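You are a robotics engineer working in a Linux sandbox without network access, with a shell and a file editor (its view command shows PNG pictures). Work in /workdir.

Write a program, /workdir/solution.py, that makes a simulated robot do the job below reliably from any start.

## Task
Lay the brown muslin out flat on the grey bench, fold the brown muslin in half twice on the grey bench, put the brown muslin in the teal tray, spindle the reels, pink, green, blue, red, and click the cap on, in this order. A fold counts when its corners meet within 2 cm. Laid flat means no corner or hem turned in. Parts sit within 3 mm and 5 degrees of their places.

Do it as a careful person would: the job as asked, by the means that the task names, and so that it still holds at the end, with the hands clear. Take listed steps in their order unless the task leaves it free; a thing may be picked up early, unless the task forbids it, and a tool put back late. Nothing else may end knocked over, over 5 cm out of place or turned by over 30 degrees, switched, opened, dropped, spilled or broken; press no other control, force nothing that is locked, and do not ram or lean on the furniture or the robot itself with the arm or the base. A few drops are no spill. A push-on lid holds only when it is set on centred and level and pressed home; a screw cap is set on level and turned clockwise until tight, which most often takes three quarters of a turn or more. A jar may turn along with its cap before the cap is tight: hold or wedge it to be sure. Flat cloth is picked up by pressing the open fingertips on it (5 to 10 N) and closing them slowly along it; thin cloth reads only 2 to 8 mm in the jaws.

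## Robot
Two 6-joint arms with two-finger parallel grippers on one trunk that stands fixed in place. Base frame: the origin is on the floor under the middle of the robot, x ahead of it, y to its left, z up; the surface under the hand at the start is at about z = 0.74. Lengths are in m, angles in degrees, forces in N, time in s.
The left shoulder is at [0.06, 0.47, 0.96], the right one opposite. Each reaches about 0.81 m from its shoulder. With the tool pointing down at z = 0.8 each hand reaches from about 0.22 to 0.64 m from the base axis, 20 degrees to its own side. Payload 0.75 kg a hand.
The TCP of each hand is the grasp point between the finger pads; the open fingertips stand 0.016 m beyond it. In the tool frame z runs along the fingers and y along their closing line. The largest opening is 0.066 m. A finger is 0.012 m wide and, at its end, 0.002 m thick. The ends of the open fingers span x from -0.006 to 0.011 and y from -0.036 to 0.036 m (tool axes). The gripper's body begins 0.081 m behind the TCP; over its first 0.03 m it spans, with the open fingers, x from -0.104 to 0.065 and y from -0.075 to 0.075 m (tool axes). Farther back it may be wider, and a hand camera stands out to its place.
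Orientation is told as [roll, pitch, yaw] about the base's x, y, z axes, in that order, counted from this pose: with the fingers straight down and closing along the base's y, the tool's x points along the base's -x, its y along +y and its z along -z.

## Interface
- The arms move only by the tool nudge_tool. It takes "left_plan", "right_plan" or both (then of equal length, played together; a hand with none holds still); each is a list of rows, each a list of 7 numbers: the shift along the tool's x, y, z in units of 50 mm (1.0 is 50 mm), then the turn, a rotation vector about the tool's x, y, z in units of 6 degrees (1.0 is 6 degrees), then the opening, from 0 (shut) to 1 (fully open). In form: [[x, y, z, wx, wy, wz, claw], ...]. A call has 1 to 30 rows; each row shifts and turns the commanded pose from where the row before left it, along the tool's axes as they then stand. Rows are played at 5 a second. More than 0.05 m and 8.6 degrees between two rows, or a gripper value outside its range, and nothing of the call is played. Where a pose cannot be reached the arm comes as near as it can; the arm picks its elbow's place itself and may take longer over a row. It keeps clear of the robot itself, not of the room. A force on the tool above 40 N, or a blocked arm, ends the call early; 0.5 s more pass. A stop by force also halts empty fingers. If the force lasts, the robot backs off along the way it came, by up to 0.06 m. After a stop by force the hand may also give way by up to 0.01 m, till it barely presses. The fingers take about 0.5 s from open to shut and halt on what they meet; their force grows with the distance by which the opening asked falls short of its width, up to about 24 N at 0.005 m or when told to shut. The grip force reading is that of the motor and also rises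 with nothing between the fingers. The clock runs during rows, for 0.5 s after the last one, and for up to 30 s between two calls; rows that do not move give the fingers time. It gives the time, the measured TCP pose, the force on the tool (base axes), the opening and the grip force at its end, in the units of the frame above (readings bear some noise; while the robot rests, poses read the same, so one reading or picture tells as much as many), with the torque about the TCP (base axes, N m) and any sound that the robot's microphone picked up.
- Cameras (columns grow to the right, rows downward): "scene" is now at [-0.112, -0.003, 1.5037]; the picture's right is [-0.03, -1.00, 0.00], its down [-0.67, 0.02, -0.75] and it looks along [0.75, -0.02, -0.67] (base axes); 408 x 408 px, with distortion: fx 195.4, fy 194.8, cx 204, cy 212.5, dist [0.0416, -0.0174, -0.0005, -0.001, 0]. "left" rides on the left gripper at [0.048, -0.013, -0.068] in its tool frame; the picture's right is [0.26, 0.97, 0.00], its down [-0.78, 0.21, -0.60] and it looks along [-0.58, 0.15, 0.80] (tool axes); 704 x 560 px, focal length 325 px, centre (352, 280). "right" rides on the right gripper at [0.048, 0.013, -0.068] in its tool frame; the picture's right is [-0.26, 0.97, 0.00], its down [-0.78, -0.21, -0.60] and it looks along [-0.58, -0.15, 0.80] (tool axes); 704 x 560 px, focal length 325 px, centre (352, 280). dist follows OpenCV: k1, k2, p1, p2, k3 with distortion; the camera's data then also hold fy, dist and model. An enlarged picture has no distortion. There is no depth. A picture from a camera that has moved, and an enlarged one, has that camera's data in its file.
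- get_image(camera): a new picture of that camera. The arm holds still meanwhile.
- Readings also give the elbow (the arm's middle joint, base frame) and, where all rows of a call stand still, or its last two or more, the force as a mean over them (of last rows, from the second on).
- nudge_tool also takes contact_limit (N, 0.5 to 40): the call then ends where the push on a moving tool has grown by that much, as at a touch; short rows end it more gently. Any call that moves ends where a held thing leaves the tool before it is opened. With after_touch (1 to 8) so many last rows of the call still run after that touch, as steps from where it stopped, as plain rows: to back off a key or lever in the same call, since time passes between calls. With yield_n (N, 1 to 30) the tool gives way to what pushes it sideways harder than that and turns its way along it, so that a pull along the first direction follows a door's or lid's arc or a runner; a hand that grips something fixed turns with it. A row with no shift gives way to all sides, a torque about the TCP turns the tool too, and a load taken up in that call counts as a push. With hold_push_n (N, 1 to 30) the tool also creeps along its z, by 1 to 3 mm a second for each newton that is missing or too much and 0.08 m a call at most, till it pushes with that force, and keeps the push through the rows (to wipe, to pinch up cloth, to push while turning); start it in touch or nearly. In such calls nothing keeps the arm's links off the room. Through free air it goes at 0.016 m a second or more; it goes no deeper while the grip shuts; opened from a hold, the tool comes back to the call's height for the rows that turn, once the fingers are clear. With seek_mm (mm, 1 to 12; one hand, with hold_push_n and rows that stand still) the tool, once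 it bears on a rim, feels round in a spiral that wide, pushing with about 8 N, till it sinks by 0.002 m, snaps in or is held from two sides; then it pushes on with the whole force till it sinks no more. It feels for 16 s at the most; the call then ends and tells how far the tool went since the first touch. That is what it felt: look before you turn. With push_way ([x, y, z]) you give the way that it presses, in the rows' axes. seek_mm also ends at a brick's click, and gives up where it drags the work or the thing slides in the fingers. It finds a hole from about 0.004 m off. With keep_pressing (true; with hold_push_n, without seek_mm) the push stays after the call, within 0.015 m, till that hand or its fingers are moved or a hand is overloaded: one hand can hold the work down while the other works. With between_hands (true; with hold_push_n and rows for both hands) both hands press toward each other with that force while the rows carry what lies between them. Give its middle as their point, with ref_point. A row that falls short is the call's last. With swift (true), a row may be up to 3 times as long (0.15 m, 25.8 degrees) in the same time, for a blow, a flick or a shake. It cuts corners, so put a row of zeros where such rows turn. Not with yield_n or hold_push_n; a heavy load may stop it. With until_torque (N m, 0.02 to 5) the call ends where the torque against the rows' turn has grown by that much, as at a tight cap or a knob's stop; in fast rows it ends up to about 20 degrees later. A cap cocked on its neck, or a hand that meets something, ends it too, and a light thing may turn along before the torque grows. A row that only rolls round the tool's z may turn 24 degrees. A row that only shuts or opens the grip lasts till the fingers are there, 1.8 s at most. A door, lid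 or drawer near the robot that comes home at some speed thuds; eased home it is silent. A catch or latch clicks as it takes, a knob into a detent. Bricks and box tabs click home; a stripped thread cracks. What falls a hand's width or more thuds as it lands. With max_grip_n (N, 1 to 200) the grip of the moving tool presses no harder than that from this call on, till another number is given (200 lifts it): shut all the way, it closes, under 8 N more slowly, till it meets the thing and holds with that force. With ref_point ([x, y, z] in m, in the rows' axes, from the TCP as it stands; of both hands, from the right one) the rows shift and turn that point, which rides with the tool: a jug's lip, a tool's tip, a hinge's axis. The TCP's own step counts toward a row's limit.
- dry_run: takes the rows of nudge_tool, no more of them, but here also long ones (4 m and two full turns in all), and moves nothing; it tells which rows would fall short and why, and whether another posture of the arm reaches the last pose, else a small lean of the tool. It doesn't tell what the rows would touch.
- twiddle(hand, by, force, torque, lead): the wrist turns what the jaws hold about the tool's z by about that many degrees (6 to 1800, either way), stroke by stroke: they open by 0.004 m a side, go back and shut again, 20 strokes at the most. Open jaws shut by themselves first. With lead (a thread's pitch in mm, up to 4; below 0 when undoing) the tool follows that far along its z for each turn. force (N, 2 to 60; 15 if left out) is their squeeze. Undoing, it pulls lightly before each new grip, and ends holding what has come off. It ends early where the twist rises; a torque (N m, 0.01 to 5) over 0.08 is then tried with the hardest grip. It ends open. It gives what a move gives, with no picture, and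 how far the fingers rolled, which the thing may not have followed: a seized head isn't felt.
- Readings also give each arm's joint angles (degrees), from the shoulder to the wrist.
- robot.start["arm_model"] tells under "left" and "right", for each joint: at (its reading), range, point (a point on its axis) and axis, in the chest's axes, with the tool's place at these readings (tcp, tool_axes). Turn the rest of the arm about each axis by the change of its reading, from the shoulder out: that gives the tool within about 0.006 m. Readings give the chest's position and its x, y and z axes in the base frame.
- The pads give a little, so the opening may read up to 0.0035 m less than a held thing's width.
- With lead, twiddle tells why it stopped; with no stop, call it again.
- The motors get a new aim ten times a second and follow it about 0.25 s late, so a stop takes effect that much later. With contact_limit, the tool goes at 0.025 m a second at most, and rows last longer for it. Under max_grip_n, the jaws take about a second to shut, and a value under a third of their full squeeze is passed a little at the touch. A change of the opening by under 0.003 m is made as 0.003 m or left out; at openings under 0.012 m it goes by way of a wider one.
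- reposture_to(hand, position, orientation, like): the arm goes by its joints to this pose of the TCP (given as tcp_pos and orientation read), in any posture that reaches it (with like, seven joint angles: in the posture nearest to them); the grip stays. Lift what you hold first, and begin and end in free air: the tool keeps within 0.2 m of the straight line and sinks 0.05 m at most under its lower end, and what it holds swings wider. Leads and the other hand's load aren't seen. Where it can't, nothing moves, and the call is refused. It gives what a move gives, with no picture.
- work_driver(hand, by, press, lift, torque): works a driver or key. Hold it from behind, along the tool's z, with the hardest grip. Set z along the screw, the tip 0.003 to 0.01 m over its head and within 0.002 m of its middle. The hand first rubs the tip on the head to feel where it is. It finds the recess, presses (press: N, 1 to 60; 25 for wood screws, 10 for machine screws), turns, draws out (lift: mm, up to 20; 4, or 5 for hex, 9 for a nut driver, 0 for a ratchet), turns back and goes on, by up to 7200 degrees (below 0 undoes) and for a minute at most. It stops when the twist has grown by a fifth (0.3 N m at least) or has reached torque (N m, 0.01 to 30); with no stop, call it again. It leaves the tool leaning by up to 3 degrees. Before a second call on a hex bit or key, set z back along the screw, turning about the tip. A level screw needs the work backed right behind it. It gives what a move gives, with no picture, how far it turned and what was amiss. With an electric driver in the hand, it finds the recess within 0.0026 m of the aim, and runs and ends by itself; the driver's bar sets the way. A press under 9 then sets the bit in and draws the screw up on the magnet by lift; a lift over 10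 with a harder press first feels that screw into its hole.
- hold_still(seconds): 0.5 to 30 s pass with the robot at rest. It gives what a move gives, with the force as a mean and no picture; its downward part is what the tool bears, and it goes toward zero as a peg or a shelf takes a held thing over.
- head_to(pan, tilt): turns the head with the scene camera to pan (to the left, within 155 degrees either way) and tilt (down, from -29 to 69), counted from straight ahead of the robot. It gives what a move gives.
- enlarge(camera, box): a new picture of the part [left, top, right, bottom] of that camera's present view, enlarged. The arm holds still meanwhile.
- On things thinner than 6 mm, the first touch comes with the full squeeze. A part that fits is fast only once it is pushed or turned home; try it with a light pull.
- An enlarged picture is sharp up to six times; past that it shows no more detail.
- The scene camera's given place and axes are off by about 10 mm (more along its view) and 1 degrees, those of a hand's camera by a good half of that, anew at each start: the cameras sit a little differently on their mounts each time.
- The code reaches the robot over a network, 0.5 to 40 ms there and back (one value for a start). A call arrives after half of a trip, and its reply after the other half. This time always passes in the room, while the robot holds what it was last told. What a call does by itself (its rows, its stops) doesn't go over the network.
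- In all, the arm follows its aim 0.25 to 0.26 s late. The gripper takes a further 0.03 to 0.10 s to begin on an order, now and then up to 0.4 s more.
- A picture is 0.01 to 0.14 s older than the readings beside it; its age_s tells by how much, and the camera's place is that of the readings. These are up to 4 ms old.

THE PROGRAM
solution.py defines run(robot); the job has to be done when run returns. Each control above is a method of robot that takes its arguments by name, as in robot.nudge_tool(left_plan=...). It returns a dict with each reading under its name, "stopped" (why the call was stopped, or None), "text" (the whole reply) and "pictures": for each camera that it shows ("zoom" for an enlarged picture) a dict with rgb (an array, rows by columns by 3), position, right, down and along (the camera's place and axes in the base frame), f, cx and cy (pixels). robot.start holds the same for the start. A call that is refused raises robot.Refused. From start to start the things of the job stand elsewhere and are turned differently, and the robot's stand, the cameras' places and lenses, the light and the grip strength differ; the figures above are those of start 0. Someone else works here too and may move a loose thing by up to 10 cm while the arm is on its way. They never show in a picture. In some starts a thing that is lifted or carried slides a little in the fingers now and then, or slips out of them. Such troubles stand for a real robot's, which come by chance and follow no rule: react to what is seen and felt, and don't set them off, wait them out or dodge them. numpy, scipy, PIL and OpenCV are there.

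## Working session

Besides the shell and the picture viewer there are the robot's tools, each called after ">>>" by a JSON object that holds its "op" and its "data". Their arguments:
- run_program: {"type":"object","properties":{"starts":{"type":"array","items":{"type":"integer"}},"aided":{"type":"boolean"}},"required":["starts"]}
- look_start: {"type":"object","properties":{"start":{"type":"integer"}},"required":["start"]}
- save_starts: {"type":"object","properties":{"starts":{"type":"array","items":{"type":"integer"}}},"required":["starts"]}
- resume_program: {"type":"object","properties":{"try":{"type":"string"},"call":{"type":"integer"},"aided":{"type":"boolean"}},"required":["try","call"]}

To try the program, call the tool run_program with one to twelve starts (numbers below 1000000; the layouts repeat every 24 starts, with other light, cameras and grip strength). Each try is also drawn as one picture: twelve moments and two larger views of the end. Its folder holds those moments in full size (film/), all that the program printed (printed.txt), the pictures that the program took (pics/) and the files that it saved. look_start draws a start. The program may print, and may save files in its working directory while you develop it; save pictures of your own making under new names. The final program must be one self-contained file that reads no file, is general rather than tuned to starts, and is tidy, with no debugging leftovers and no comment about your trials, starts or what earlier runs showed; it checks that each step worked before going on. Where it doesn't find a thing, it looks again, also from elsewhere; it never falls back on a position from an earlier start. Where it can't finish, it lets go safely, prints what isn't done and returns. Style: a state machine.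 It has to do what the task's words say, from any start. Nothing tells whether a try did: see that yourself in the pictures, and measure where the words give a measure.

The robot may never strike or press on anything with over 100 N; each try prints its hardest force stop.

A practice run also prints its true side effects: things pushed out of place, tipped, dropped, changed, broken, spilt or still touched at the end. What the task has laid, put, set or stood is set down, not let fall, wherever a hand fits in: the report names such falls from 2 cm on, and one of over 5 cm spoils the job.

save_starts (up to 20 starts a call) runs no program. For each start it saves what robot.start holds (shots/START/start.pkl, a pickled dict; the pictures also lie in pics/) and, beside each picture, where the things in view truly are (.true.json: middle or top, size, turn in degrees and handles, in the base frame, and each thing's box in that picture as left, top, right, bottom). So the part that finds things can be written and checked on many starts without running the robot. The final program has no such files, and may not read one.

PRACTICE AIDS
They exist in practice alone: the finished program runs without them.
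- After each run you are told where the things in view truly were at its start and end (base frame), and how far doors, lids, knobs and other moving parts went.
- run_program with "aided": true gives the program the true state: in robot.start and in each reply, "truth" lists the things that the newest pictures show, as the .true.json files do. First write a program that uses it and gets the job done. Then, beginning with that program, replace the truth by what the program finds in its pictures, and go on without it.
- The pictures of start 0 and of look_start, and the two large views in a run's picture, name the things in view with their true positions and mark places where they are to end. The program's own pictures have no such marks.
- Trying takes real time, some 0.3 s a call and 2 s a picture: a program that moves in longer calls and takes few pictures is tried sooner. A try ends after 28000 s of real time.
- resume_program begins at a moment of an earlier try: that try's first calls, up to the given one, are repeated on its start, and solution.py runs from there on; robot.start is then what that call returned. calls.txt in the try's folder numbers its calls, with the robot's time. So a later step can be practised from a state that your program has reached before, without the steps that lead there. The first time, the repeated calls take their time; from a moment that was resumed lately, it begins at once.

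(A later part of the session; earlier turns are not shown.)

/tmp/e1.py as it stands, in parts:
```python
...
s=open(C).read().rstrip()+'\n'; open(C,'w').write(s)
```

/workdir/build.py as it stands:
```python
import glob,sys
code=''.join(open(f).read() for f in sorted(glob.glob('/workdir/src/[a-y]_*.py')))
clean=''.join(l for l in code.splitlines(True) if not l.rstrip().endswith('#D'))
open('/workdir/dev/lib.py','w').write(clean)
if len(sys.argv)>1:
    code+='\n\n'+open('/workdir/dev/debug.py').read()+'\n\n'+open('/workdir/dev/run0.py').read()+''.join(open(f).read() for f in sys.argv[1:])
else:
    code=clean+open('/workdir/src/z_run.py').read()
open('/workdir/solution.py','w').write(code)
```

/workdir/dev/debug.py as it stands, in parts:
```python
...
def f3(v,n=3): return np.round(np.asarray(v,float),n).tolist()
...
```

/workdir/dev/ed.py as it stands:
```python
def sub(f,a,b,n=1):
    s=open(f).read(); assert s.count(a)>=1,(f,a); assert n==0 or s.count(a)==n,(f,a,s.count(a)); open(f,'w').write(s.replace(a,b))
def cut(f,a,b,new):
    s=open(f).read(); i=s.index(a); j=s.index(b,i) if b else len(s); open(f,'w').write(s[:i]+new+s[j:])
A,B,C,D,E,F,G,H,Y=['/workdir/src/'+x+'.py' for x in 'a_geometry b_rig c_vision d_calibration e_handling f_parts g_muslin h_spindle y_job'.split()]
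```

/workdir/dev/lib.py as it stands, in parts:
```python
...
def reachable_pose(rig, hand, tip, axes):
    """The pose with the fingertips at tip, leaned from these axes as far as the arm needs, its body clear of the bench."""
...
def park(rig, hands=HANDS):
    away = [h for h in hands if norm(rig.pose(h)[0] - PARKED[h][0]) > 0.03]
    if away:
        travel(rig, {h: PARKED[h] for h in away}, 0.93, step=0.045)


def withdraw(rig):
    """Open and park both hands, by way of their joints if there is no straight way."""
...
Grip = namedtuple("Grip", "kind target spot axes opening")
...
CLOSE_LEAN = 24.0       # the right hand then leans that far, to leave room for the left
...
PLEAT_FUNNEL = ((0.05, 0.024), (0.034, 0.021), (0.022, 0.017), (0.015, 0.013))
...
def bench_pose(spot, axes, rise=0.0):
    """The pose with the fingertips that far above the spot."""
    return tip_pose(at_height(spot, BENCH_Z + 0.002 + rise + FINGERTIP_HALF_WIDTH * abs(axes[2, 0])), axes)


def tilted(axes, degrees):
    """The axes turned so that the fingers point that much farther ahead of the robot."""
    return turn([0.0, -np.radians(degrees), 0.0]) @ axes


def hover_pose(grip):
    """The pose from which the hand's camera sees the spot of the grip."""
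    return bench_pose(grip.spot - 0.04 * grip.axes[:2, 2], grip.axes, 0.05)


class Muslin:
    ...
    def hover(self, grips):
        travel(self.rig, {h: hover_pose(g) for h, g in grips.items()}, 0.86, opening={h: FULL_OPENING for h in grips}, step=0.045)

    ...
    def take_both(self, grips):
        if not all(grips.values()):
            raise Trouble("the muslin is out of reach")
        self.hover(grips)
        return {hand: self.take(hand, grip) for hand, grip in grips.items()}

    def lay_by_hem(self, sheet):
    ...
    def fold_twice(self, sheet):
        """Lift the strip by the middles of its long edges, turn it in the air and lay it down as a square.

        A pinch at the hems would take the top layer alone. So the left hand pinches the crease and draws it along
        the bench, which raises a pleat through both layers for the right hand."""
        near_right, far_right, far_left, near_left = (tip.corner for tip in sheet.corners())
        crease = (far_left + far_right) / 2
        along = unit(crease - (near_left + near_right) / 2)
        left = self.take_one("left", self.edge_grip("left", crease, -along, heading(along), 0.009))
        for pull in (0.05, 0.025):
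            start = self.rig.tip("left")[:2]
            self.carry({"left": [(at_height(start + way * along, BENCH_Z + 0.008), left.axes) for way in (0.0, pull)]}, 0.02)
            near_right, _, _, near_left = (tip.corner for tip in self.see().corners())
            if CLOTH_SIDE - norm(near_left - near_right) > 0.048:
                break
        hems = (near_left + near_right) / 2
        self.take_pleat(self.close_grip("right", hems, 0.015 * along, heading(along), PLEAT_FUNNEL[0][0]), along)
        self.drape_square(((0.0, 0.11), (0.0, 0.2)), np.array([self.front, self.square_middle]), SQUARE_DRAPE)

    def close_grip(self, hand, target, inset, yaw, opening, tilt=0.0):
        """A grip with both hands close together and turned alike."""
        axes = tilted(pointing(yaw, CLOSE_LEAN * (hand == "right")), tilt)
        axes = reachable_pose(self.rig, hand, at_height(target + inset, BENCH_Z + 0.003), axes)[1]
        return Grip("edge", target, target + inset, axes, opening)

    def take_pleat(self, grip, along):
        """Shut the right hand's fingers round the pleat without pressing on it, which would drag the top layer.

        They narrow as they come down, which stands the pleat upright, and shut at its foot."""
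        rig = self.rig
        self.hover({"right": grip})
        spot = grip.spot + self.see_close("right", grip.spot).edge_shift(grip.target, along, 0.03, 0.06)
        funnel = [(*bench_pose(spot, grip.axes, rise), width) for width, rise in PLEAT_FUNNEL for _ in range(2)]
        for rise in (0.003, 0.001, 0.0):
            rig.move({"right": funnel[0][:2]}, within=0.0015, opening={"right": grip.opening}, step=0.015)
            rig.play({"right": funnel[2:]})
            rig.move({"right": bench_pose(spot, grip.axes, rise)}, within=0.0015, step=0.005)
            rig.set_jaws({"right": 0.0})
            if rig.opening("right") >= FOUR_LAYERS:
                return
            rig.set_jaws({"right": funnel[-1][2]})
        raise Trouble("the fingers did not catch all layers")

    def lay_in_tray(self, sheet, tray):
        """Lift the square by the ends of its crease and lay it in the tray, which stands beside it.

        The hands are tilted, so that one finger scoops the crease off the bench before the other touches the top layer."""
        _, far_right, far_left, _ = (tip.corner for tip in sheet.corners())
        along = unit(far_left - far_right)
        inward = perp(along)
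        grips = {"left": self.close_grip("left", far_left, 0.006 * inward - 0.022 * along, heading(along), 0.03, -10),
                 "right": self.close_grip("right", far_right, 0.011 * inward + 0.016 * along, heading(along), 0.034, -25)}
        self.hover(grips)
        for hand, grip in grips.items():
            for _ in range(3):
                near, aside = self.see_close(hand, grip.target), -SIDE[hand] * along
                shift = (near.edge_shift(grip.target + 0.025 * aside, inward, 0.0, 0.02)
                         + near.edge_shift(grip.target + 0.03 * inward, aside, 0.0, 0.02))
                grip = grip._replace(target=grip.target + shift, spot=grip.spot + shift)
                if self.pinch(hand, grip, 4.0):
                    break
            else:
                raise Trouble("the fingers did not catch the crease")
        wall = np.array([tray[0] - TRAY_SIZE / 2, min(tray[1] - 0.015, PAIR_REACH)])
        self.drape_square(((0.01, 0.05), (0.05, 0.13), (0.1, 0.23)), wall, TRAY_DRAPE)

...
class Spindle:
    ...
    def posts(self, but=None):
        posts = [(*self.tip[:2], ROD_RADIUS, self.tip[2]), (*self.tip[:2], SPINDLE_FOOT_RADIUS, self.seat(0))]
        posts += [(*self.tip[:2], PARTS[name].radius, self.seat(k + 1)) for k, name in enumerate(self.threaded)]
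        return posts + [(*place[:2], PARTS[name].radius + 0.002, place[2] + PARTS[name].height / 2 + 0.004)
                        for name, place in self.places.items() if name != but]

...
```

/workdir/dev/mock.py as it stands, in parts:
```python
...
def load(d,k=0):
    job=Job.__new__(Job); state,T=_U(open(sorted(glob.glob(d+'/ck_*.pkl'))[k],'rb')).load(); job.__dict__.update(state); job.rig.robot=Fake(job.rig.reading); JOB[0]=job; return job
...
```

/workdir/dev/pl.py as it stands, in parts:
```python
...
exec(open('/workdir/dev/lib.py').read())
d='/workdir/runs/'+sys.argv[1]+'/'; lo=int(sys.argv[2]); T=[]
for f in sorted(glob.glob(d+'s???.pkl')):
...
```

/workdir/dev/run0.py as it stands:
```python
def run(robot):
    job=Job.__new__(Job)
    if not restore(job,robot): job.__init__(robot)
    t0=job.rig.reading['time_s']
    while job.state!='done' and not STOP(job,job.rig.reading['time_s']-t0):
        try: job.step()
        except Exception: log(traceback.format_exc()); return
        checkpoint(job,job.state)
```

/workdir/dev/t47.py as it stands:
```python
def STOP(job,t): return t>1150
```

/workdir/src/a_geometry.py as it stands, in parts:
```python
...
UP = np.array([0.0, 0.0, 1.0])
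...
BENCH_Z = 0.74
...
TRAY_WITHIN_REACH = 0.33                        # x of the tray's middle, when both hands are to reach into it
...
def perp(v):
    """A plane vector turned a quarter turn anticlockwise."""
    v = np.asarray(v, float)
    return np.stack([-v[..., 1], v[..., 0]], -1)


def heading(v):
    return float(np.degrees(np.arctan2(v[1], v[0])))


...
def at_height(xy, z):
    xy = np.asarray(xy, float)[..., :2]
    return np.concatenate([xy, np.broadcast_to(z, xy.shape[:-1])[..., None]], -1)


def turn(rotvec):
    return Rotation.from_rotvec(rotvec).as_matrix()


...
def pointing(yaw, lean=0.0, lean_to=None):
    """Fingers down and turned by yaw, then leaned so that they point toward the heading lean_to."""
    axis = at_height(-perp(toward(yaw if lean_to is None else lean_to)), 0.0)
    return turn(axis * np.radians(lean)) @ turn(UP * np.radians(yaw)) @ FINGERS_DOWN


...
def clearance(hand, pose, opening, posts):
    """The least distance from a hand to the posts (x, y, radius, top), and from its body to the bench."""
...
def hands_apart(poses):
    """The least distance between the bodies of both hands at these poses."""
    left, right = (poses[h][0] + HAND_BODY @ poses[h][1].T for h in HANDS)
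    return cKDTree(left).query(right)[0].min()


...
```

```bash
cd /workdir; export OMP_NUM_THREADS=1; cat > /tmp/m6.py <<'EOF'
exec(open('/workdir/dev/mock.py').read())
class S:
    def edge_shift(s,*a): return np.zeros(2)
    def corners(s,*a): return [namedtuple('T','corner')(np.array(c)) for c in s.c]
for d in ('115_start14','115_start12','115_start3','115_start0'):
    job=load('/workdir/runs/'+d); m=job.muslin; rig=job.rig; m.moves=[]; m.square_middle=min(m.right+0.088,0.03); rig.look=lambda h:None
    print(d,m.front,m.right); sh=S(); m.see_close=lambda *a: sh
    x,y=m.front+0.02,m.square_middle-0.09
    for rot in (0,6,-6):
      sh.c=[np.array([x,y])+turn(UP*np.radians(rot))[:2,:2]@v for v in ((0,0),(0.18,0),(0.175,0.175),(0,0.178))]
      try:
        park(rig); m.lay_in_tray(sh,np.array([TRAY_WITHIN_REACH,max(c[1] for c in sh.c)+0.135,0])); print('stowed')
      except Trouble as t: print('TROUBLE',rot,t); withdraw(rig)
    m.take_pleat(m.close_grip('right',np.array([m.front+0.05,m.right+0.15]),np.array([0.015,0]),0,0.05),np.array([1.,0]))
EOF
python /tmp/m6.py | cut -c1-150 | grep -v "shut\|lifted"
```

```text
115_start14 0.2814760212452531 -0.09976652661706395
  pressed edge [0.471, 0.051] yaw 91 [53 t76.2] left tip[0.4682, 0.0578, 0.7275] lean7 F[-3.2, -0.2, -1.3] w0.03
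  pressed edge [0.47, -0.086] yaw 92 [62 t80.6] right tip[0.4677, -0.0955, 0.733] lean33 F[0.0, 0.1, -0.8] w0.034
stowed
  pressed edge [0.454, 0.068] yaw 98 [79 t124.0] left tip[0.4508, 0.0769, 0.7243] lean11 F[-3.2, -0.2, -1.3] w0.03
  pressed edge [0.467, -0.069] yaw 100 [88 t128.0] right tip[0.4633, -0.0805, 0.7254] lean35 F[0.0, 0.1, -0.8] w0.034
stowed
  pressed edge [0.486, 0.033] yaw 85 [105 t170.2] left tip[0.4789, 0.043, 0.7171] lean7 F[-3.2, -0.2, -1.3] w0.03
  pressed edge [0.471, -0.104] yaw 85 [112 t174.0] right tip[0.4663, -0.1154, 0.7276] lean31 F[0.0, 0.1, -0.8] w0.034
stowed
  ridge [0.346, 0.05] [0.0, 0.0] [133 t214.2] right tip[0.3482, 0.0499, 0.7484] lean24 F[0.0, 0.1, -0.8] w0.015
115_start12 0.22768827794008079 -0.051185547250256785
  pressed edge [0.417, 0.093] yaw 92 [53 t76.8] left tip[0.4138, 0.1002, 0.7283] lean11 F[2.7, 0.6, 0.4] w0.03
   HANDS 0.013
  pressed edge [0.416, -0.044] yaw 92 [62 t80.8] right tip[0.4152, -0.0535, 0.7351] lean33 F[-0.6, 0.2, -1.0] w0.034
stowed
  pressed edge [0.4, 0.11] yaw 98 [79 t123.8] left tip[0.3967, 0.1167, 0.729] lean11 F[2.7, 0.6, 0.4] w0.03
   HANDS 0.017
  pressed edge [0.414, -0.027] yaw 98 [88 t128.0] right tip[0.4114, -0.0394, 0.7263] lean35 F[-0.6, 0.2, -1.0] w0.034
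stowed
  pressed edge [0.432, 0.074] yaw 86 [105 t170.2] left tip[0.4294, 0.083, 0.7256] lean11 F[2.7, 0.6, 0.4] w0.03
   HANDS 0.011
  pressed edge [0.417, -0.062] yaw 85 [114 t174.2] right tip[0.4135, -0.0741, 0.7279] lean31 F[-0.6, 0.2, -1.0] w0.034
   HANDS 0.018
stowed
  ridge [0.293, 0.099] [0.0, 0.0] [132 t214.2] right tip[0.2925, 0.0989, 0.747] lean24 F[-0.6, 0.2, -1.0] w0.015
115_start3 0.23408659288767852 -0.05439937513938131
  pressed edge [0.424, 0.093] yaw 92 [53 t77.5] left tip[0.4219, 0.0981, 0.7319] lean10 F[-1.5, -0.5, -2.1] w0.03
   HANDS 0.012
  pressed edge [0.423, -0.044] yaw 92 [62 t81.5] right tip[0.4222, -0.0544, 0.7348] lean33 F[-1.0, 0.5, -0.4] w0.034
   HANDS 0.018
stowed
  pressed edge [0.407, 0.11] yaw 98 [79 t124.5] left tip[0.4042, 0.116, 0.7309] lean11 F[-1.5, -0.5, -2.1] w0.03
   HANDS 0.017
  pressed edge [0.42, -0.027] yaw 98 [88 t128.7] right tip[0.4181, -0.0395, 0.7264] lean35 F[-1.0, 0.5, -0.4] w0.034
stowed
  pressed edge [0.439, 0.074] yaw 86 [105 t171.1] left tip[0.4355, 0.0832, 0.725] lean11 F[-1.5, -0.5, -2.1] w0.03
   HANDS 0.012
  pressed edge [0.423, -0.062] yaw 85 [114 t175.1] right tip[0.4199, -0.0742, 0.7276] lean31 F[-1.0, 0.5, -0.4] w0.034
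   HANDS 0.019
stowed
  ridge [0.299, 0.096] [0.0, 0.0] [135 t215.5] right tip[0.3014, 0.0955, 0.7486] lean24 F[-1.0, 0.5, -0.4] w0.015
115_start0 0.2789293068527851 -0.10273872873170045
  pressed edge [0.469, 0.048] yaw 91 [49 t75.7] left tip[0.4627, 0.0575, 0.7193] lean7 F[3.4, 0.9, 1.2] w0.03
  pressed edge [0.467, -0.089] yaw 92 [58 t79.7] right tip[0.4661, -0.0989, 0.7345] lean33 F[-0.8, -0.4, 0.1] w0.034
stowed
  pressed edge [0.452, 0.065] yaw 98 [75 t123.1] left tip[0.4483, 0.0736, 0.725] lean11 F[3.4, 0.9, 1.2] w0.03
  pressed edge [0.465, -0.072] yaw 99 [84 t127.3] right tip[0.4623, -0.0834, 0.728] lean35 F[-0.8, -0.4, 0.1] w0.034
stowed
  pressed edge [0.484, 0.03] yaw 85 [101 t169.1] left tip[0.4781, 0.0396, 0.7201] lean7 F[3.4, 0.9, 1.2] w0.03
  pressed edge [0.468, -0.107] yaw 85 [110 t172.9] right tip[0.4639, -0.1181, 0.7282] lean31 F[-0.8, -0.4, 0.1] w0.034
stowed
  ridge [0.344, 0.047] [0.0, 0.0] [131 t213.1] right tip[0.3455, 0.0469, 0.7482] lean24 F[-0.8, -0.4, 0.1] w0.015
```

```bash
cd /workdir; export OMP_NUM_THREADS=1; cat > /tmp/m7.py <<'EOF'
exec(open('/workdir/dev/mock.py').read())
for d in sorted(glob.glob('/workdir/runs/115_start*')):
    job=load(d); m=job.muslin; rig=job.rig; sm=min(m.right+0.088,0.03)
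    c=np.array([m.front+0.2,sm-0.083]); o=[]
    L=m.close_grip('left',c+(-0.005,0.172),np.array([-0.006,-0.022]),92,0.03,-10); L=bench_pose(L.spot,L.axes,0.015)
    for lean in (24,28):
      for tilt in (-25,-20):
        g=Grip('edge',c,c+(-0.011,0.016),tilted(pointing(92,lean),tilt),0.034)
        o.append([round(1000*x) for x in (clearance('right',bench_pose(g.spot,g.axes,0.007),0.034,m.posts),clearance('right',hover_pose(g),0.066,m.posts),hands_apart({'left':L,'right':bench_pose(g.spot,g.axes,0.0)}))])
    print(d[-8:],f3(m.right),f3(m.posts[0][:2]-c),o)
EOF
python /tmp/m7.py
```

```text
5_start0 -0.103 [0.069, -0.149] [[27, 39, 18], [27, 39, 17], [19, 26, 27], [18, 28, 27]]
5_start1 -0.1 [0.071, -0.149] [[34, 38, 15], [37, 40, 14], [28, 25, 25], [30, 27, 24]]
_start12 -0.051 [0.07, -0.142] [[28, 32, 14], [32, 33, 14], [22, 21, 23], [25, 24, 23]]
_start14 -0.1 [0.071, -0.147] [[32, 37, 18], [36, 38, 17], [26, 24, 27], [29, 26, 27]]
5_start2 -0.047 [0.069, -0.138] [[24, 28, 14], [29, 28, 14], [18, 19, 23], [21, 20, 23]]
_start25 -0.101 [0.069, -0.149] [[34, 39, 15], [38, 39, 14], [28, 26, 25], [31, 28, 24]]
_start26 -0.046 [0.071, -0.137] [[24, 27, 14], [28, 28, 14], [17, 19, 23], [21, 19, 23]]
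_start28 -0.106 [0.068, -0.149] [[27, 39, 18], [26, 39, 17], [19, 26, 27], [18, 28, 27]]
5_start3 -0.054 [0.068, -0.147] [[22, 37, 14], [21, 38, 14], [17, 25, 23], [16, 27, 23]]
_start31 -0.101 [0.07, -0.149] [[34, 39, 18], [38, 39, 17], [28, 25, 27], [31, 28, 27]]
_start44 -0.054 [0.068, -0.145] [[16, 35, 14], [16, 35, 14], [13, 24, 23], [12, 26, 23]]
5_start7 -0.101 [0.07, -0.149] [[34, 39, 18], [37, 39, 17], [28, 25, 27], [31, 28, 27]]
```

```bash
cd /workdir; export OMP_NUM_THREADS=1; cat > /tmp/e1.py <<'EOF'
exec(open('/workdir/dev/ed.py').read())
cut(G,'''    def close_grip(''','''    def take_pleat(''','''    def close_grip(self, hand, target, inset, axes, opening):
        """A grip with both hands close together and turned alike."""
        axes = reachable_pose(self.rig, hand, at_height(target + inset, BENCH_Z + 0.003), axes)[1]
        return Grip("edge", target, target + inset, axes, opening)

''')
sub(G,'''self.take_pleat(self.close_grip("right", hems, 0.015 * along, heading(along), PLEAT_FUNNEL[0][0]), along)''','''self.take_pleat(self.close_grip("right", hems, 0.015 * along, pointing(heading(along), CLOSE_LEAN), PLEAT_FUNNEL[0][0]), along)''')
cut(G,'''        inward = perp(along)
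        grips = {"left": self.close_grip''','''        self.hover(grips)
        for hand, grip in grips.items():
            for _ in range(3):''','''        inward, yaw = perp(along), heading(along)
        grips = {"left": self.close_grip("left", far_left, 0.006 * inward - 0.022 * along, tilted(pointing(yaw), -10), 0.03),
                 "right": self.close_grip("right", far_right, 0.011 * inward + 0.016 * along,
                                          tilted(pointing(yaw, CLOSE_LEAN + 2), -25), 0.034)}
''')
EOF
python /tmp/e1.py; python build.py dev/t47.py; sed -i 's/,0,0.05),np/,pointing(0,24),0.05),np/' /tmp/m6.py; python /tmp/m6.py | cut -c1-150 | grep -v "shut\|lifted\|pressed" | tr '\n' ' '
```

```text
115_start14 0.2814760212452531 -0.09976652661706395 stowed stowed stowed   ridge [0.346, 0.05] [0.0, 0.0] [135 t213.8] right tip[0.3482, 0.0499, 0.7483] lean24 F[0.0, 0.1, -0.8] w0.015 115_start12 0.22768827794008079 -0.051185547250256785    HANDS 0.018 stowed stowed    HANDS 0.015 stowed   ridge [0.293, 0.099] [0.0, 0.0] [132 t214.0] right tip[0.2925, 0.0989, 0.747] lean24 F[-0.6, 0.2, -1.0] w0.015 115_start3 0.23408659288767852 -0.05439937513938131    HANDS 0.017 stowed stowed    HANDS 0.017 stowed   ridge [0.299, 0.096] [0.0, 0.0] [135 t215.3] right tip[0.3014, 0.0955, 0.7486] lean24 F[-1.0, 0.5, -0.4] w0.015 115_start0 0.2789293068527851 -0.10273872873170045 stowed stowed stowed   ridge [0.344, 0.047] [0.0, 0.0] [131 t212.9] right tip[0.3455, 0.0469, 0.7482] lean24 F[-0.8, -0.4, 0.1] w0.015 
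```

>>> {"op": "run_program", "data": {"starts": [0,1,2,3,4,5,8,9,12,14,17,21], "aided": true}}

```text
start 0: the program ran to its end; ended at 1201 s after 714 calls; force stops 0; side effects: ck tray was pushed out of place; picture: runs/145_start0/film.png
truly, at the start (base frame, m): brown muslin middle [0.532, -0.039, 0.761], its own corners [[0.489, -0.046, 0.741], [0.537, -0.135, 0.744], [0.537, 0.036, 0.764], [0.536, 0.086, 0.741]], 18% lying open; grey bench top [0.68, 0.035, 0.74], turned -90.0 degrees; tray top [0.504, 0.28, 0.745], turned -84.0 degrees; pink lace reel middle [0.429, -0.33, 0.76], turned 25.0 degrees; green lace reel middle [0.359, -0.155, 0.756], turned -7.0 degrees; blue lace reel middle [0.46, -0.222, 0.76], turned -90.0 degrees; red lace reel middle [0.305, -0.319, 0.756], turned -143.0 degrees; wooden end cap middle [0.639, -0.286, 0.748], turned 97.0 degrees; small project board middle [0.47, -0.27, 0.744], turned -90.0 degrees; teal tray middle [0.504, 0.28, 0.755], turned -84.0 degrees; reel spindle middle [0.56, -0.245, 0.805], turned -90.0 degrees
truly, at the end (base frame, m): brown muslin middle [0.549, 0.141, 0.749], its own corners [[0.589, -0.068, 0.741], [0.419, 0.137, 0.751], [0.552, 0.277, 0.744], [0.406, 0.139, 0.749]], 37% lying open; grey bench top [0.68, 0.035, 0.74], turned -90.0 degrees; tray top [0.417, 0.565, 0.745], turned -90.0 degrees; pink lace reel middle [0.429, -0.33, 0.76], turned 25.0 degrees; green lace reel middle [0.359, -0.155, 0.756], turned -7.0 degrees; blue lace reel middle [0.46, -0.222, 0.76], turned -90.0 degrees; red lace reel middle [0.305, -0.319, 0.756], turned -143.0 degrees; teal tray middle [0.417, 0.565, 0.755], turned -90.0 degrees; small project board middle [0.47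, -0.27, 0.744], turned -90.0 degrees; reel spindle middle [0.56, -0.245, 0.805], turned -90.0 degrees; yellow t-shirt middle [0.643, 0.549, 0.772], its own corners (two of the hem, then the upper outer ends) [[0.564, 0.545, 0.741], [0.636, 0.553, 0.741], [0.692, 0.451, 0.741], [0.588, 0.626, 0.741]], the middle of its top edge [0.727, 0.527, 0.745], 20% lying open

start 1: the program ran to its end; ended at 1177 s after 729 calls; force stops 3, the hardest at 40 N; side effects: ck tray was pushed out of place; picture: runs/145_start1/film.png
truly, at the start (base frame, m): brown muslin middle [0.48, 0.016, 0.76], its own corners [[0.443, -0.01, 0.741], [0.496, -0.1, 0.745], [0.476, 0.095, 0.772], [0.447, 0.132, 0.742]], 20% lying open; grey bench top [0.68, 0.035, 0.74], turned -90.0 degrees; tray top [0.506, 0.293, 0.745], turned -91.0 degrees; pink lace reel middle [0.473, -0.341, 0.76], turned 76.0 degrees; green lace reel middle [0.354, -0.195, 0.76], turned -47.0 degrees; blue lace reel middle [0.304, -0.316, 0.756], turned -174.0 degrees; red lace reel middle [0.383, -0.383, 0.756], turned 93.0 degrees; wooden end cap middle [0.519, -0.163, 0.751], turned 178.0 degrees; small project board middle [0.47, -0.27, 0.744], turned -90.0 degrees; reel spindle middle [0.56, -0.245, 0.805], turned -90.0 degrees; teal tray middle [0.506, 0.293, 0.755], turned -91.0 degrees
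truly, at the end (base frame, m): brown muslin middle [0.448, 0.057, 0.747], its own corners [[0.376, 0.215, 0.752], [0.371, -0.093, 0.748], [0.372, -0.101, 0.746], [0.384, 0.204, 0.75]], 41% lying open; grey bench top [0.68, 0.035, 0.74], turned -90.0 degrees; pink lace reel middle [0.473, -0.341, 0.76], turned 76.0 degrees; green lace reel middle [0.354, -0.195, 0.76], turned -47.0 degrees; blue lace reel middle [0.304, -0.316, 0.756], turned -174.0 degrees; red lace reel middle [0.383, -0.383, 0.756], turned 93.0 degrees; wooden end cap middle [0.519, -0.163, 0.751], turned 178.0 degrees; small project board middle [0.47, -0.27, 0.744], turned -90.0 degrees; reel spindle middle [0.56, -0.245, 0.805], turned -90.0 degrees; teal tray middle [0.417, 0.577, 0.755], turned -89.0 degrees

start 2: the program ran to its end; ended at 1191 s after 699 calls; force stops 0; side effects: ck tray was pushed out of place; picture: runs/145_start2/film.png
truly, at the start (base frame, m): brown muslin middle [0.5, 0.065, 0.762], its own corners [[0.459, 0.047, 0.741], [0.488, -0.045, 0.751], [0.482, 0.107, 0.779], [0.511, 0.212, 0.774]], 21% lying open; grey bench top [0.63, 0.085, 0.74], turned -90.0 degrees; tray top [0.396, 0.291, 0.745], turned -95.0 degrees; pink lace reel middle [0.44, -0.332, 0.757], turned -127.0 degrees; green lace reel middle [0.287, -0.113, 0.757], turned -53.0 degrees; blue lace reel middle [0.394, -0.2, 0.76], turned -176.0 degrees; red lace reel middle [0.303, -0.245, 0.76], turned 113.0 degrees; wooden end cap middle [0.625, -0.27, 0.751], turned -59.0 degrees; small project board middle [0.42, -0.22, 0.744], turned -90.0 degrees; reel spindle middle [0.51, -0.195, 0.805], turned -90.0 degrees; teal tray middle [0.396, 0.291, 0.755], turned -95.0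 degrees
truly, at the end (base frame, m): brown muslin middle [0.464, 0.152, 0.743], its own corners [[0.492, -0.023, 0.742], [0.517, 0.32, 0.752], [0.314, 0.335, 0.745], [0.317, -0.013, 0.752]], 73% lying open; grey bench top [0.63, 0.085, 0.74], turned -90.0 degrees; tray top [0.369, 0.623, 0.745], turned -90.0 degrees; pink lace reel middle [0.44, -0.332, 0.757], turned -127.0 degrees; green lace reel middle [0.287, -0.113, 0.757], turned -53.0 degrees; blue lace reel middle [0.394, -0.2, 0.76], turned -176.0 degrees; red lace reel middle [0.303, -0.245, 0.76], turned 113.0 degrees; teal tray middle [0.369, 0.623, 0.755], turned -90.0 degrees; small project board middle [0.42, -0.22, 0.744], turned -90.0 degrees; reel spindle middle [0.51, -0.195, 0.805], turned -90.0 degrees; yellow t-shirt middle [0.594, 0.611, 0.769], its own corners (two of the hem, then the upper outer ends) [[0.513, 0.597, 0.742], [0.586, 0.604, 0.741], [0.642, 0.501, 0.741], [0.552, 0.7, 0.741]], the middle of its top edge [0.677, 0.577, 0.745], 22% lying open

start 3: the program ran to its end; ended at 1171 s after 696 calls; force stops 0; side effects: ck tray was pushed out of place; picture: runs/145_start3/film.png
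truly, at the start (base frame, m): brown muslin middle [0.53, 0.102, 0.764], its own corners [[0.491, 0.093, 0.741], [0.502, 0.006, 0.745], [0.496, 0.15, 0.789], [0.52, 0.244, 0.746]], 19% lying open; tray top [0.429, 0.311, 0.745], turned -101.0 degrees; pink lace reel middle [0.403, -0.218, 0.76], turned -4.0 degrees; green lace reel middle [0.301, -0.189, 0.76], turned -166.0 degrees; blue lace reel middle [0.389, -0.111, 0.757], turned -77.0 degrees; red lace reel middle [0.415, -0.324, 0.757], turned 7.0 degrees; wooden end cap middle [0.52, -0.285, 0.757], turned -90.0 degrees; small project board middle [0.42, -0.22, 0.744], turned -90.0 degrees; reel spindle middle [0.51, -0.195, 0.805], turned -90.0 degrees; teal tray middle [0.429, 0.311, 0.755], turned -101.0 degrees
truly, at the end (base frame, m): brown muslin middle [0.461, 0.151, 0.742], its own corners [[0.488, -0.018, 0.744], [0.327, -0.032, 0.741], [0.3, 0.321, 0.742], [0.501, 0.309, 0.755]], 72% lying open; grey bench top [0.63, 0.085, 0.74], turned -90.0 degrees; tray top [0.362, 0.623, 0.745], turned -88.0 degrees; pink lace reel middle [0.403, -0.218, 0.76], turned -4.0 degrees; green lace reel middle [0.301, -0.189, 0.76], turned -166.0 degrees; blue lace reel middle [0.389, -0.111, 0.757], turned -77.0 degrees; red lace reel middle [0.415, -0.324, 0.757], turned 7.0 degrees; teal tray middle [0.362, 0.623, 0.755], turned -88.0 degrees; small project board middle [0.42, -0.22, 0.744], turned -90.0 degrees; reel spindle middle [0.51, -0.195, 0.805], turned -90.0 degrees; yellow t-shirt middle [0.593, 0.599, 0.772], its own corners (two of the hem, then the upper outer ends) [[0.514, 0.595, 0.741], [0.586, 0.603, 0.741], [0.642, 0.501, 0.741], [0.538, 0.676, 0.741]], the middle of its top edge [0.677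, 0.577, 0.745], 20% lying open

start 4: the program ran to its end; ended at 1191 s after 742 calls; force stops 0; side effects: ck tray was pushed out of place; picture: runs/145_start4/film.png
truly, at the start (base frame, m): brown muslin middle [0.516, -0.039, 0.762], its own corners [[0.48, -0.024, 0.741], [0.483, -0.151, 0.745], [0.507, 0.025, 0.781], [0.584, 0.088, 0.741]], 19% lying open; grey bench top [0.68, 0.035, 0.74], turned -90.0 degrees; tray top [0.472, 0.279, 0.745], turned -68.0 degrees; pink lace reel middle [0.507, -0.347, 0.76], turned 81.0 degrees; green lace reel middle [0.311, -0.229, 0.758], turned -123.0 degrees; blue lace reel middle [0.453, -0.206, 0.76], turned -100.0 degrees; red lace reel middle [0.422, -0.308, 0.76], turned -35.0 degrees; wooden end cap middle [0.588, -0.315, 0.757], turned -99.0 degrees; small project board middle [0.47, -0.27, 0.744], turned -90.0 degrees; reel spindle middle [0.56, -0.245, 0.805], turned -90.0 degrees; teal tray middle [0.472, 0.279, 0.755], turned -68.0 degrees
truly, at the end (base frame, m): brown muslin middle [0.517, 0.146, 0.743], its own corners [[0.351, 0.317, 0.741], [0.545, 0.295, 0.752], [0.57, -0.027, 0.741], [0.381, -0.033, 0.751]], 73% lying open; grey bench top [0.68, 0.035, 0.74], turned -90.0 degrees; tray top [0.413, 0.572, 0.745], turned -89.0 degrees; pink lace reel middle [0.507, -0.347, 0.76], turned 81.0 degrees; green lace reel middle [0.311, -0.229, 0.758], turned -123.0 degrees; blue lace reel middle [0.453, -0.206, 0.76], turned -100.0 degrees; red lace reel middle [0.422, -0.308, 0.76], turned -35.0 degrees; teal tray middle [0.413, 0.572, 0.755], turned -89.0 degrees; small project board middle [0.47, -0.27, 0.744], turned -90.0 degrees; reel spindle middle [0.56,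 -0.245, 0.805], turned -90.0 degrees; yellow t-shirt middle [0.643, 0.549, 0.772], its own corners (two of the hem, then the upper outer ends) [[0.564, 0.545, 0.741], [0.636, 0.553, 0.741], [0.692, 0.451, 0.741], [0.588, 0.626, 0.741]], the middle of its top edge [0.727, 0.527, 0.745], 20% lying open

start 5: the program ran to its end; ended at 1176 s after 753 calls; force stops 0; side effects: ck tray was pushed out of place; picture: runs/145_start5/film.png
truly, at the start (base frame, m): brown muslin middle [0.541, 0.033, 0.766], its own corners [[0.498, 0.031, 0.741], [0.522, -0.075, 0.743], [0.528, 0.096, 0.784], [0.606, 0.15, 0.741]], 18% lying open; tray top [0.406, 0.294, 0.745], turned -93.0 degrees; pink lace reel middle [0.419, -0.328, 0.757], turned -125.0 degrees; green lace reel middle [0.293, -0.109, 0.756], turned -21.0 degrees; blue lace reel middle [0.497, -0.281, 0.76], turned -89.0 degrees; red lace reel middle [0.326, -0.219, 0.76], turned 47.0 degrees; wooden end cap middle [0.431, -0.112, 0.751], turned -144.0 degrees; teal tray middle [0.406, 0.294, 0.755], turned -93.0 degrees; small project board middle [0.42, -0.22, 0.744], turned -90.0 degrees; reel spindle middle [0.51, -0.195, 0.805], turned -90.0 degrees
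truly, at the end (base frame, m): brown muslin middle [0.43, 0.141, 0.742], its own corners [[0.609, 0.319, 0.741], [0.578, -0.01, 0.741], [0.248, -0.032, 0.743], [0.278, 0.313, 0.756]], 95% lying open; grey bench top [0.63, 0.085, 0.74], turned -90.0 degrees; tray top [0.37, 0.616, 0.745], turned -90.0 degrees; pink lace reel middle [0.419, -0.328, 0.757], turned -125.0 degrees; green lace reel middle [0.293, -0.109, 0.756], turned -21.0 degrees; blue lace reel middle [0.497, -0.281, 0.76], turned -89.0 degrees; red lace reel middle [0.326, -0.219, 0.76], turned 47.0 degrees; wooden end cap middle [0.431, -0.112, 0.751], turned -144.0 degrees; teal tray middle [0.37, 0.616, 0.755], turned -90.0 degrees; small project board middle [0.42, -0.22, 0.744], turned -90.0 degrees; reel spindle middle [0.51, -0.195, 0.805], turned -90.0 degrees; yellow t-shirt middle [0.595, 0.61, 0.769], its own corners (two of the hem, then the upper outer ends) [[0.513, 0.596, 0.742], [0.586, 0.603, 0.741], [0.642, 0.501, 0.741], [0.555, 0.701, 0.741]], the middle of its top edge [0.677, 0.576, 0.745], 21% lying open

start 8: the program ran to its end; ended at 1222 s after 744 calls; force stops 0; side effects: ck tray was pushed out of place; picture: runs/145_start8/film.png
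truly, at the start (base frame, m): brown muslin middle [0.5, 0.088, 0.761], its own corners [[0.469, 0.075, 0.741], [0.523, -0.005, 0.75], [0.485, 0.158, 0.772], [0.481, 0.207, 0.741]], 19% lying open; grey bench top [0.63, 0.085, 0.74], turned -90.0 degrees; tray top [0.391, 0.362, 0.745], turned -84.0 degrees; pink lace reel middle [0.415, -0.268, 0.76], turned -90.0 degrees; green lace reel middle [0.316, -0.11, 0.757], turned -166.0 degrees; blue lace reel middle [0.402, -0.182, 0.76], turned 150.0 degrees; red lace reel middle [0.319, -0.295, 0.76], turned -139.0 degrees; wooden end cap middle [0.381, -0.333, 0.748], turned -90.0 degrees; small project board middle [0.42, -0.22, 0.744], turned -90.0 degrees; reel spindle middle [0.51, -0.195, 0.805], turned -90.0 degrees; teal tray middle [0.391, 0.362, 0.755], turned -84.0 degrees
truly, at the end (base frame, m): brown muslin middle [0.491, 0.137, 0.745], its own corners [[0.439, 0.218, 0.743], [0.409, 0.348, 0.753], [0.319, 0.02, 0.741], [0.531, -0.046, 0.741]], 63% lying open; grey bench top [0.63, 0.085, 0.74], turned -90.0 degrees; tray top [0.369, 0.624, 0.745], turned -90.0 degrees; pink lace reel middle [0.415, -0.268, 0.76], turned -90.0 degrees; green lace reel middle [0.316, -0.11, 0.757], turned -166.0 degrees; blue lace reel middle [0.402, -0.182, 0.76], turned 150.0 degrees; red lace reel middle [0.319, -0.295, 0.76], turned -139.0 degrees; wooden end cap middle [0.381, -0.333, 0.748], turned -90.0 degrees; teal tray middle [0.369, 0.624, 0.755], turned -90.0 degrees; small project board middle [0.42, -0.22, 0.744], turned -90.0 degrees; reel spindle middle [0.51, -0.195, 0.805], turned -90.0 degrees; yellow t-shirt middle [0.595, 0.611, 0.769], its own corners (two of the hem, then the upper outer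 ends) [[0.513, 0.598, 0.742], [0.586, 0.603, 0.741], [0.642, 0.501, 0.741], [0.555, 0.701, 0.741]], the middle of its top edge [0.677, 0.576, 0.745], 22% lying open

start 9: the program ran to its end; ended at 1195 s after 709 calls; force stops 1, the hardest at 46 N; side effects: ck tray was pushed out of place; picture: runs/145_start9/film.png
truly, at the start (base frame, m): brown muslin middle [0.5, 0.081, 0.765], its own corners [[0.458, 0.077, 0.741], [0.532, -0.008, 0.751], [0.49, 0.119, 0.781], [0.506, 0.221, 0.746]], 18% lying open; grey bench top [0.63, 0.085, 0.74], turned -90.0 degrees; tray top [0.446, 0.307, 0.745], turned -97.0 degrees; pink lace reel middle [0.39, -0.307, 0.76], turned -142.0 degrees; green lace reel middle [0.288, -0.169, 0.76], turned 26.0 degrees; blue lace reel middle [0.41, -0.12, 0.759], turned 139.0 degrees; red lace reel middle [0.294, -0.285, 0.76], turned -67.0 degrees; wooden end cap middle [0.352, -0.226, 0.757], turned 175.0 degrees; small project board middle [0.42, -0.22, 0.744], turned -90.0 degrees; reel spindle middle [0.51, -0.195, 0.805], turned -90.0 degrees; teal tray middle [0.446, 0.307, 0.755], turned -97.0 degrees
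truly, at the end (base frame, m): brown muslin middle [0.467, 0.158, 0.743], its own corners [[0.326, 0.346, 0.744], [0.488, 0.315, 0.757], [0.496, -0.002, 0.742], [0.317, -0.003, 0.741]], 70% lying open; grey bench top [0.63, 0.085, 0.74], turned -90.0 degrees; tray top [0.365, 0.627, 0.745], turned -89.0 degrees; pink lace reel middle [0.39, -0.307, 0.76], turned -142.0 degrees; green lace reel middle [0.288, -0.169, 0.76], turned 26.0 degrees; blue lace reel middle [0.41, -0.12, 0.759], turned 139.0 degrees; red lace reel middle [0.294, -0.285, 0.76], turned -67.0 degrees; wooden end cap middle [0.352, -0.226, 0.757], turned 175.0 degrees; teal tray middle [0.365, 0.627, 0.755], turned -89.0 degrees; small project board middle [0.42, -0.22, 0.744], turned -90.0 degrees; reel spindle middle [0.51, -0.195, 0.805], turned -90.0 degrees; yellow t-shirt middle [0.593, 0.6, 0.772], its own corners (two of the hem, then the upper outer ends) [[0.514, 0.596, 0.741], [0.586, 0.603, 0.741], [0.642, 0.501, 0.741], [0.539, 0.677, 0.741]], the middle of its top edge [0.677, 0.577, 0.745], 20% lying open

start 12: the program ran to its end; ended at 1156 s after 780 calls; force stops 0; side effects: none; picture: runs/145_start12/film.png
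truly, at the start (base frame, m): brown muslin middle [0.494, 0.033, 0.765], its own corners [[0.455, 0.028, 0.743], [0.511, -0.055, 0.751], [0.499, 0.109, 0.772], [0.479, 0.162, 0.741]], 17% lying open; grey bench top [0.63, 0.085, 0.74], turned -90.0 degrees; tray top [0.469, 0.299, 0.745], turned -88.0 degrees; pink lace reel middle [0.295, -0.105, 0.756], turned 167.0 degrees; green lace reel middle [0.37, -0.334, 0.756], turned 179.0 degrees; blue lace reel middle [0.344, -0.193, 0.76], turned -66.0 degrees; red lace reel middle [0.32, -0.268, 0.76], turned -90.0 degrees; wooden end cap middle [0.37, -0.09, 0.749], turned -159.0 degrees; small project board middle [0.42, -0.22, 0.744], turned -90.0 degrees; reel spindle middle [0.51, -0.195, 0.805], turned -90.0 degrees; teal tray middle [0.469, 0.299, 0.755], turned -88.0 degrees
truly, at the end (base frame, m): brown muslin middle [0.475, 0.282, 0.75], its own corners [[0.41, 0.191, 0.752], [0.395, 0.205, 0.752], [0.4, 0.189, 0.753], [0.404, 0.185, 0.746]], 24% lying open; grey bench top [0.63, 0.085, 0.74], turned -90.0 degrees; tray top [0.47, 0.301, 0.745], turned -88.0 degrees; pink lace reel middle [0.51, -0.195, 0.774], turned 139.0 degrees; green lace reel middle [0.511, -0.195, 0.796], turned -174.0 degrees; blue lace reel middle [0.511, -0.195, 0.818], turned -78.0 degrees; red lace reel middle [0.51, -0.195, 0.84], turned -96.0 degrees; wooden end cap middle [0.345, -0.065, 0.751], turned 66.0 degrees; small project board middle [0.42, -0.22, 0.744], turned -90.0 degrees; reel spindle middle [0.51, -0.195, 0.805], turned -90.0 degrees; teal tray middle [0.47, 0.301, 0.755], turned -88.0 degrees; yellow t-shirt middle [0.594, 0.61, 0.769], its own corners (two of the hem, then the upper outer ends) [[0.514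, 0.597, 0.742], [0.586, 0.603, 0.741], [0.642, 0.501, 0.741], [0.554, 0.7, 0.741]], the middle of its top edge [0.677, 0.576, 0.745], 22% lying open

start 14: the program ran to its end; ended at 1164 s after 846 calls; force stops 1, the hardest at 49 N; side effects: ck tray was pushed out of place; picture: runs/145_start14/film.png
truly, at the start (base frame, m): brown muslin middle [0.536, 0.073, 0.763], its own corners [[0.502, 0.062, 0.741], [0.557, -0.037, 0.756], [0.5, 0.121, 0.789], [0.489, 0.205, 0.746]], 18% lying open; grey bench top [0.68, 0.035, 0.74], turned -90.0 degrees; tray top [0.434, 0.324, 0.745], turned -90.0 degrees; pink lace reel middle [0.422, -0.282, 0.76], turned -176.0 degrees; green lace reel middle [0.311, -0.159, 0.756], turned -144.0 degrees; blue lace reel middle [0.392, -0.385, 0.756], turned -86.0 degrees; red lace reel middle [0.314, -0.298, 0.758], turned -81.0 degrees; wooden end cap middle [0.47, -0.183, 0.757], turned -60.0 degrees; small project board middle [0.47, -0.27, 0.744], turned -90.0 degrees; reel spindle middle [0.56, -0.245, 0.805], turned -90.0 degrees; teal tray middle [0.434, 0.324, 0.755], turned -90.0 degrees
truly, at the end (base frame, m): brown muslin middle [0.367, 0.27, 0.748], its own corners [[0.256, 0.233, 0.748], [0.258, 0.227, 0.746], [0.26, 0.225, 0.746], [0.265, 0.228, 0.749]], 26% lying open; grey bench top [0.68, 0.035, 0.74], turned -90.0 degrees; tray top [0.371, 0.281, 0.745], turned -114.0 degrees; pink lace reel middle [0.412, -0.13, 0.769], turned 122.0 degrees; green lace reel middle [0.412, -0.128, 0.791], turned 129.0 degrees; blue lace reel middle [0.412, -0.127, 0.813], turned -140.0 degrees; red lace reel middle [0.411, -0.124, 0.835], turned -151.0 degrees; wooden end cap middle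 [0.411, -0.122, 0.857], turned -21.0 degrees; small project board middle [0.472, -0.269, 0.744], turned -90.0 degrees; teal tray middle [0.371, 0.281, 0.755], turned -114.0 degrees; reel spindle middle [0.411, -0.127, 0.8], turned -150.0 degrees; yellow t-shirt middle [0.643, 0.55, 0.772], its own corners (two of the hem, then the upper outer ends) [[0.565, 0.546, 0.741], [0.636, 0.553, 0.741], [0.692, 0.451, 0.741], [0.589, 0.627, 0.741]], the middle of its top edge [0.727, 0.527, 0.745], 20% lying open

start 17: the program ran to its end; ended at 1161 s after 754 calls; force stops 0; side effects: none; picture: runs/145_start17/film.png
truly, at the start (base frame, m): brown muslin middle [0.483, 0.081, 0.763], its own corners [[0.438, 0.056, 0.741], [0.481, -0.051, 0.742], [0.446, 0.114, 0.768], [0.502, 0.198, 0.746]], 22% lying open; grey bench top [0.68, 0.035, 0.74], turned -90.0 degrees; tray top [0.481, 0.286, 0.745], turned -82.0 degrees; pink lace reel middle [0.483, -0.343, 0.76], turned 43.0 degrees; green lace reel middle [0.391, -0.169, 0.758], turned 172.0 degrees; blue lace reel middle [0.315, -0.155, 0.756], turned 89.0 degrees; red lace reel middle [0.476, -0.255, 0.76], turned -13.0 degrees; wooden end cap middle [0.372, -0.3, 0.757], turned 140.0 degrees; small project board middle [0.47, -0.27, 0.744], turned -90.0 degrees; reel spindle middle [0.56, -0.245, 0.805], turned -90.0 degrees; teal tray middle [0.481, 0.286, 0.755], turned -82.0 degrees
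truly, at the end (base frame, m): brown muslin middle [0.469, 0.271, 0.748], its own corners [[0.396, 0.179, 0.753], [0.395, 0.178, 0.748], [0.396, 0.178, 0.747], [0.398, 0.178, 0.746]], 25% lying open; grey bench top [0.68, 0.035, 0.74], turned -90.0 degrees; tray top [0.479, 0.284, 0.745], turned -84.0 degrees; pink lace reel middle [0.559, -0.246, 0.774], turned 66.0 degrees; green lace reel middle [0.391, -0.169, 0.758], turned 172.0 degrees; blue lace reel middle [0.315, -0.155, 0.756], turned 88.0 degrees; red lace reel middle [0.476, -0.255, 0.76], turned -13.0 degrees; reel spindle middle [0.56, -0.245, 0.805], turned -90.0 degrees; small project board middle [0.47, -0.27, 0.744], turned -90.0 degrees; teal tray middle [0.479, 0.284, 0.755], turned -84.0 degrees; yellow t-shirt middle [0.644, 0.559, 0.769], its own corners (two of the hem, then the upper outer ends) [[0.563, 0.547, 0.742], [0.636, 0.553, 0.741], [0.692, 0.451, 0.741], [0.601, 0.648, 0.741]], the middle of its top edge [0.727, 0.527, 0.745], 22% lying open

start 21: the program ran to its end; ended at 1244 s after 769 calls; force stops 0; side effects: ck tray was pushed out of place; picture: runs/145_start21/film.png
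truly, at the start (base frame, m): brown muslin middle [0.551, 0.023, 0.766], its own corners [[0.517, 0.021, 0.741], [0.556, -0.069, 0.753], [0.518, 0.073, 0.796], [0.532, 0.147, 0.741]], 15% lying open; grey bench top [0.68, 0.035, 0.74], turned -90.0 degrees; tray top [0.473, 0.298, 0.745], turned -101.0 degrees; pink lace reel middle [0.329, -0.384, 0.756], turned -141.0 degrees; green lace reel middle [0.492, -0.154, 0.756], turned -2.0 degrees; blue lace reel middle [0.402, -0.169, 0.758], turned -2.0 degrees; red lace reel middle [0.359, -0.285, 0.76], turned -171.0 degrees; wooden end cap middle [0.328, -0.179, 0.757], turned 75.0 degrees; small project board middle [0.47, -0.27, 0.744], turned -90.0 degrees; teal tray middle [0.473, 0.298, 0.755], turned -101.0 degrees; reel spindle middle [0.56, -0.245, 0.805], turned -90.0 degrees
truly, at the end (base frame, m): brown muslin middle [0.51, 0.115, 0.745], its own corners [[0.595, -0.031, 0.741], [0.412, 0.015, 0.756], [0.327, 0.253, 0.741], [0.557, 0.288, 0.742]], 61% lying open; grey bench top [0.68, 0.035, 0.74], turned -90.0 degrees; tray top [0.418, 0.577, 0.745], turned -90.0 degrees; pink lace reel middle [0.329, -0.384, 0.756], turned -141.0 degrees; green lace reel middle [0.492, -0.154, 0.756], turned -2.0 degrees; blue lace reel middle [0.402, -0.169, 0.758], turned -2.0 degrees; red lace reel middle [0.359, -0.285, 0.76], turned -171.0 degrees; wooden end cap middle [0.328, -0.179, 0.757], turned 75.0 degrees; teal tray middle [0.418, 0.577, 0.755], turned -90.0 degrees; small project board middle [0.47, -0.27, 0.744], turned -90.0 degrees; reel spindle middle [0.56, -0.245, 0.805], turned -90.0 degrees; yellow t-shirt middle [0.643, 0.55, 0.772], its own corners (two of the hem, then the upper outer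 ends) [[0.564, 0.546, 0.741], [0.636, 0.553, 0.741], [0.692, 0.451, 0.741], [0.588, 0.627, 0.741]], the middle of its top edge [0.727, 0.527, 0.745], 20% lying open
```

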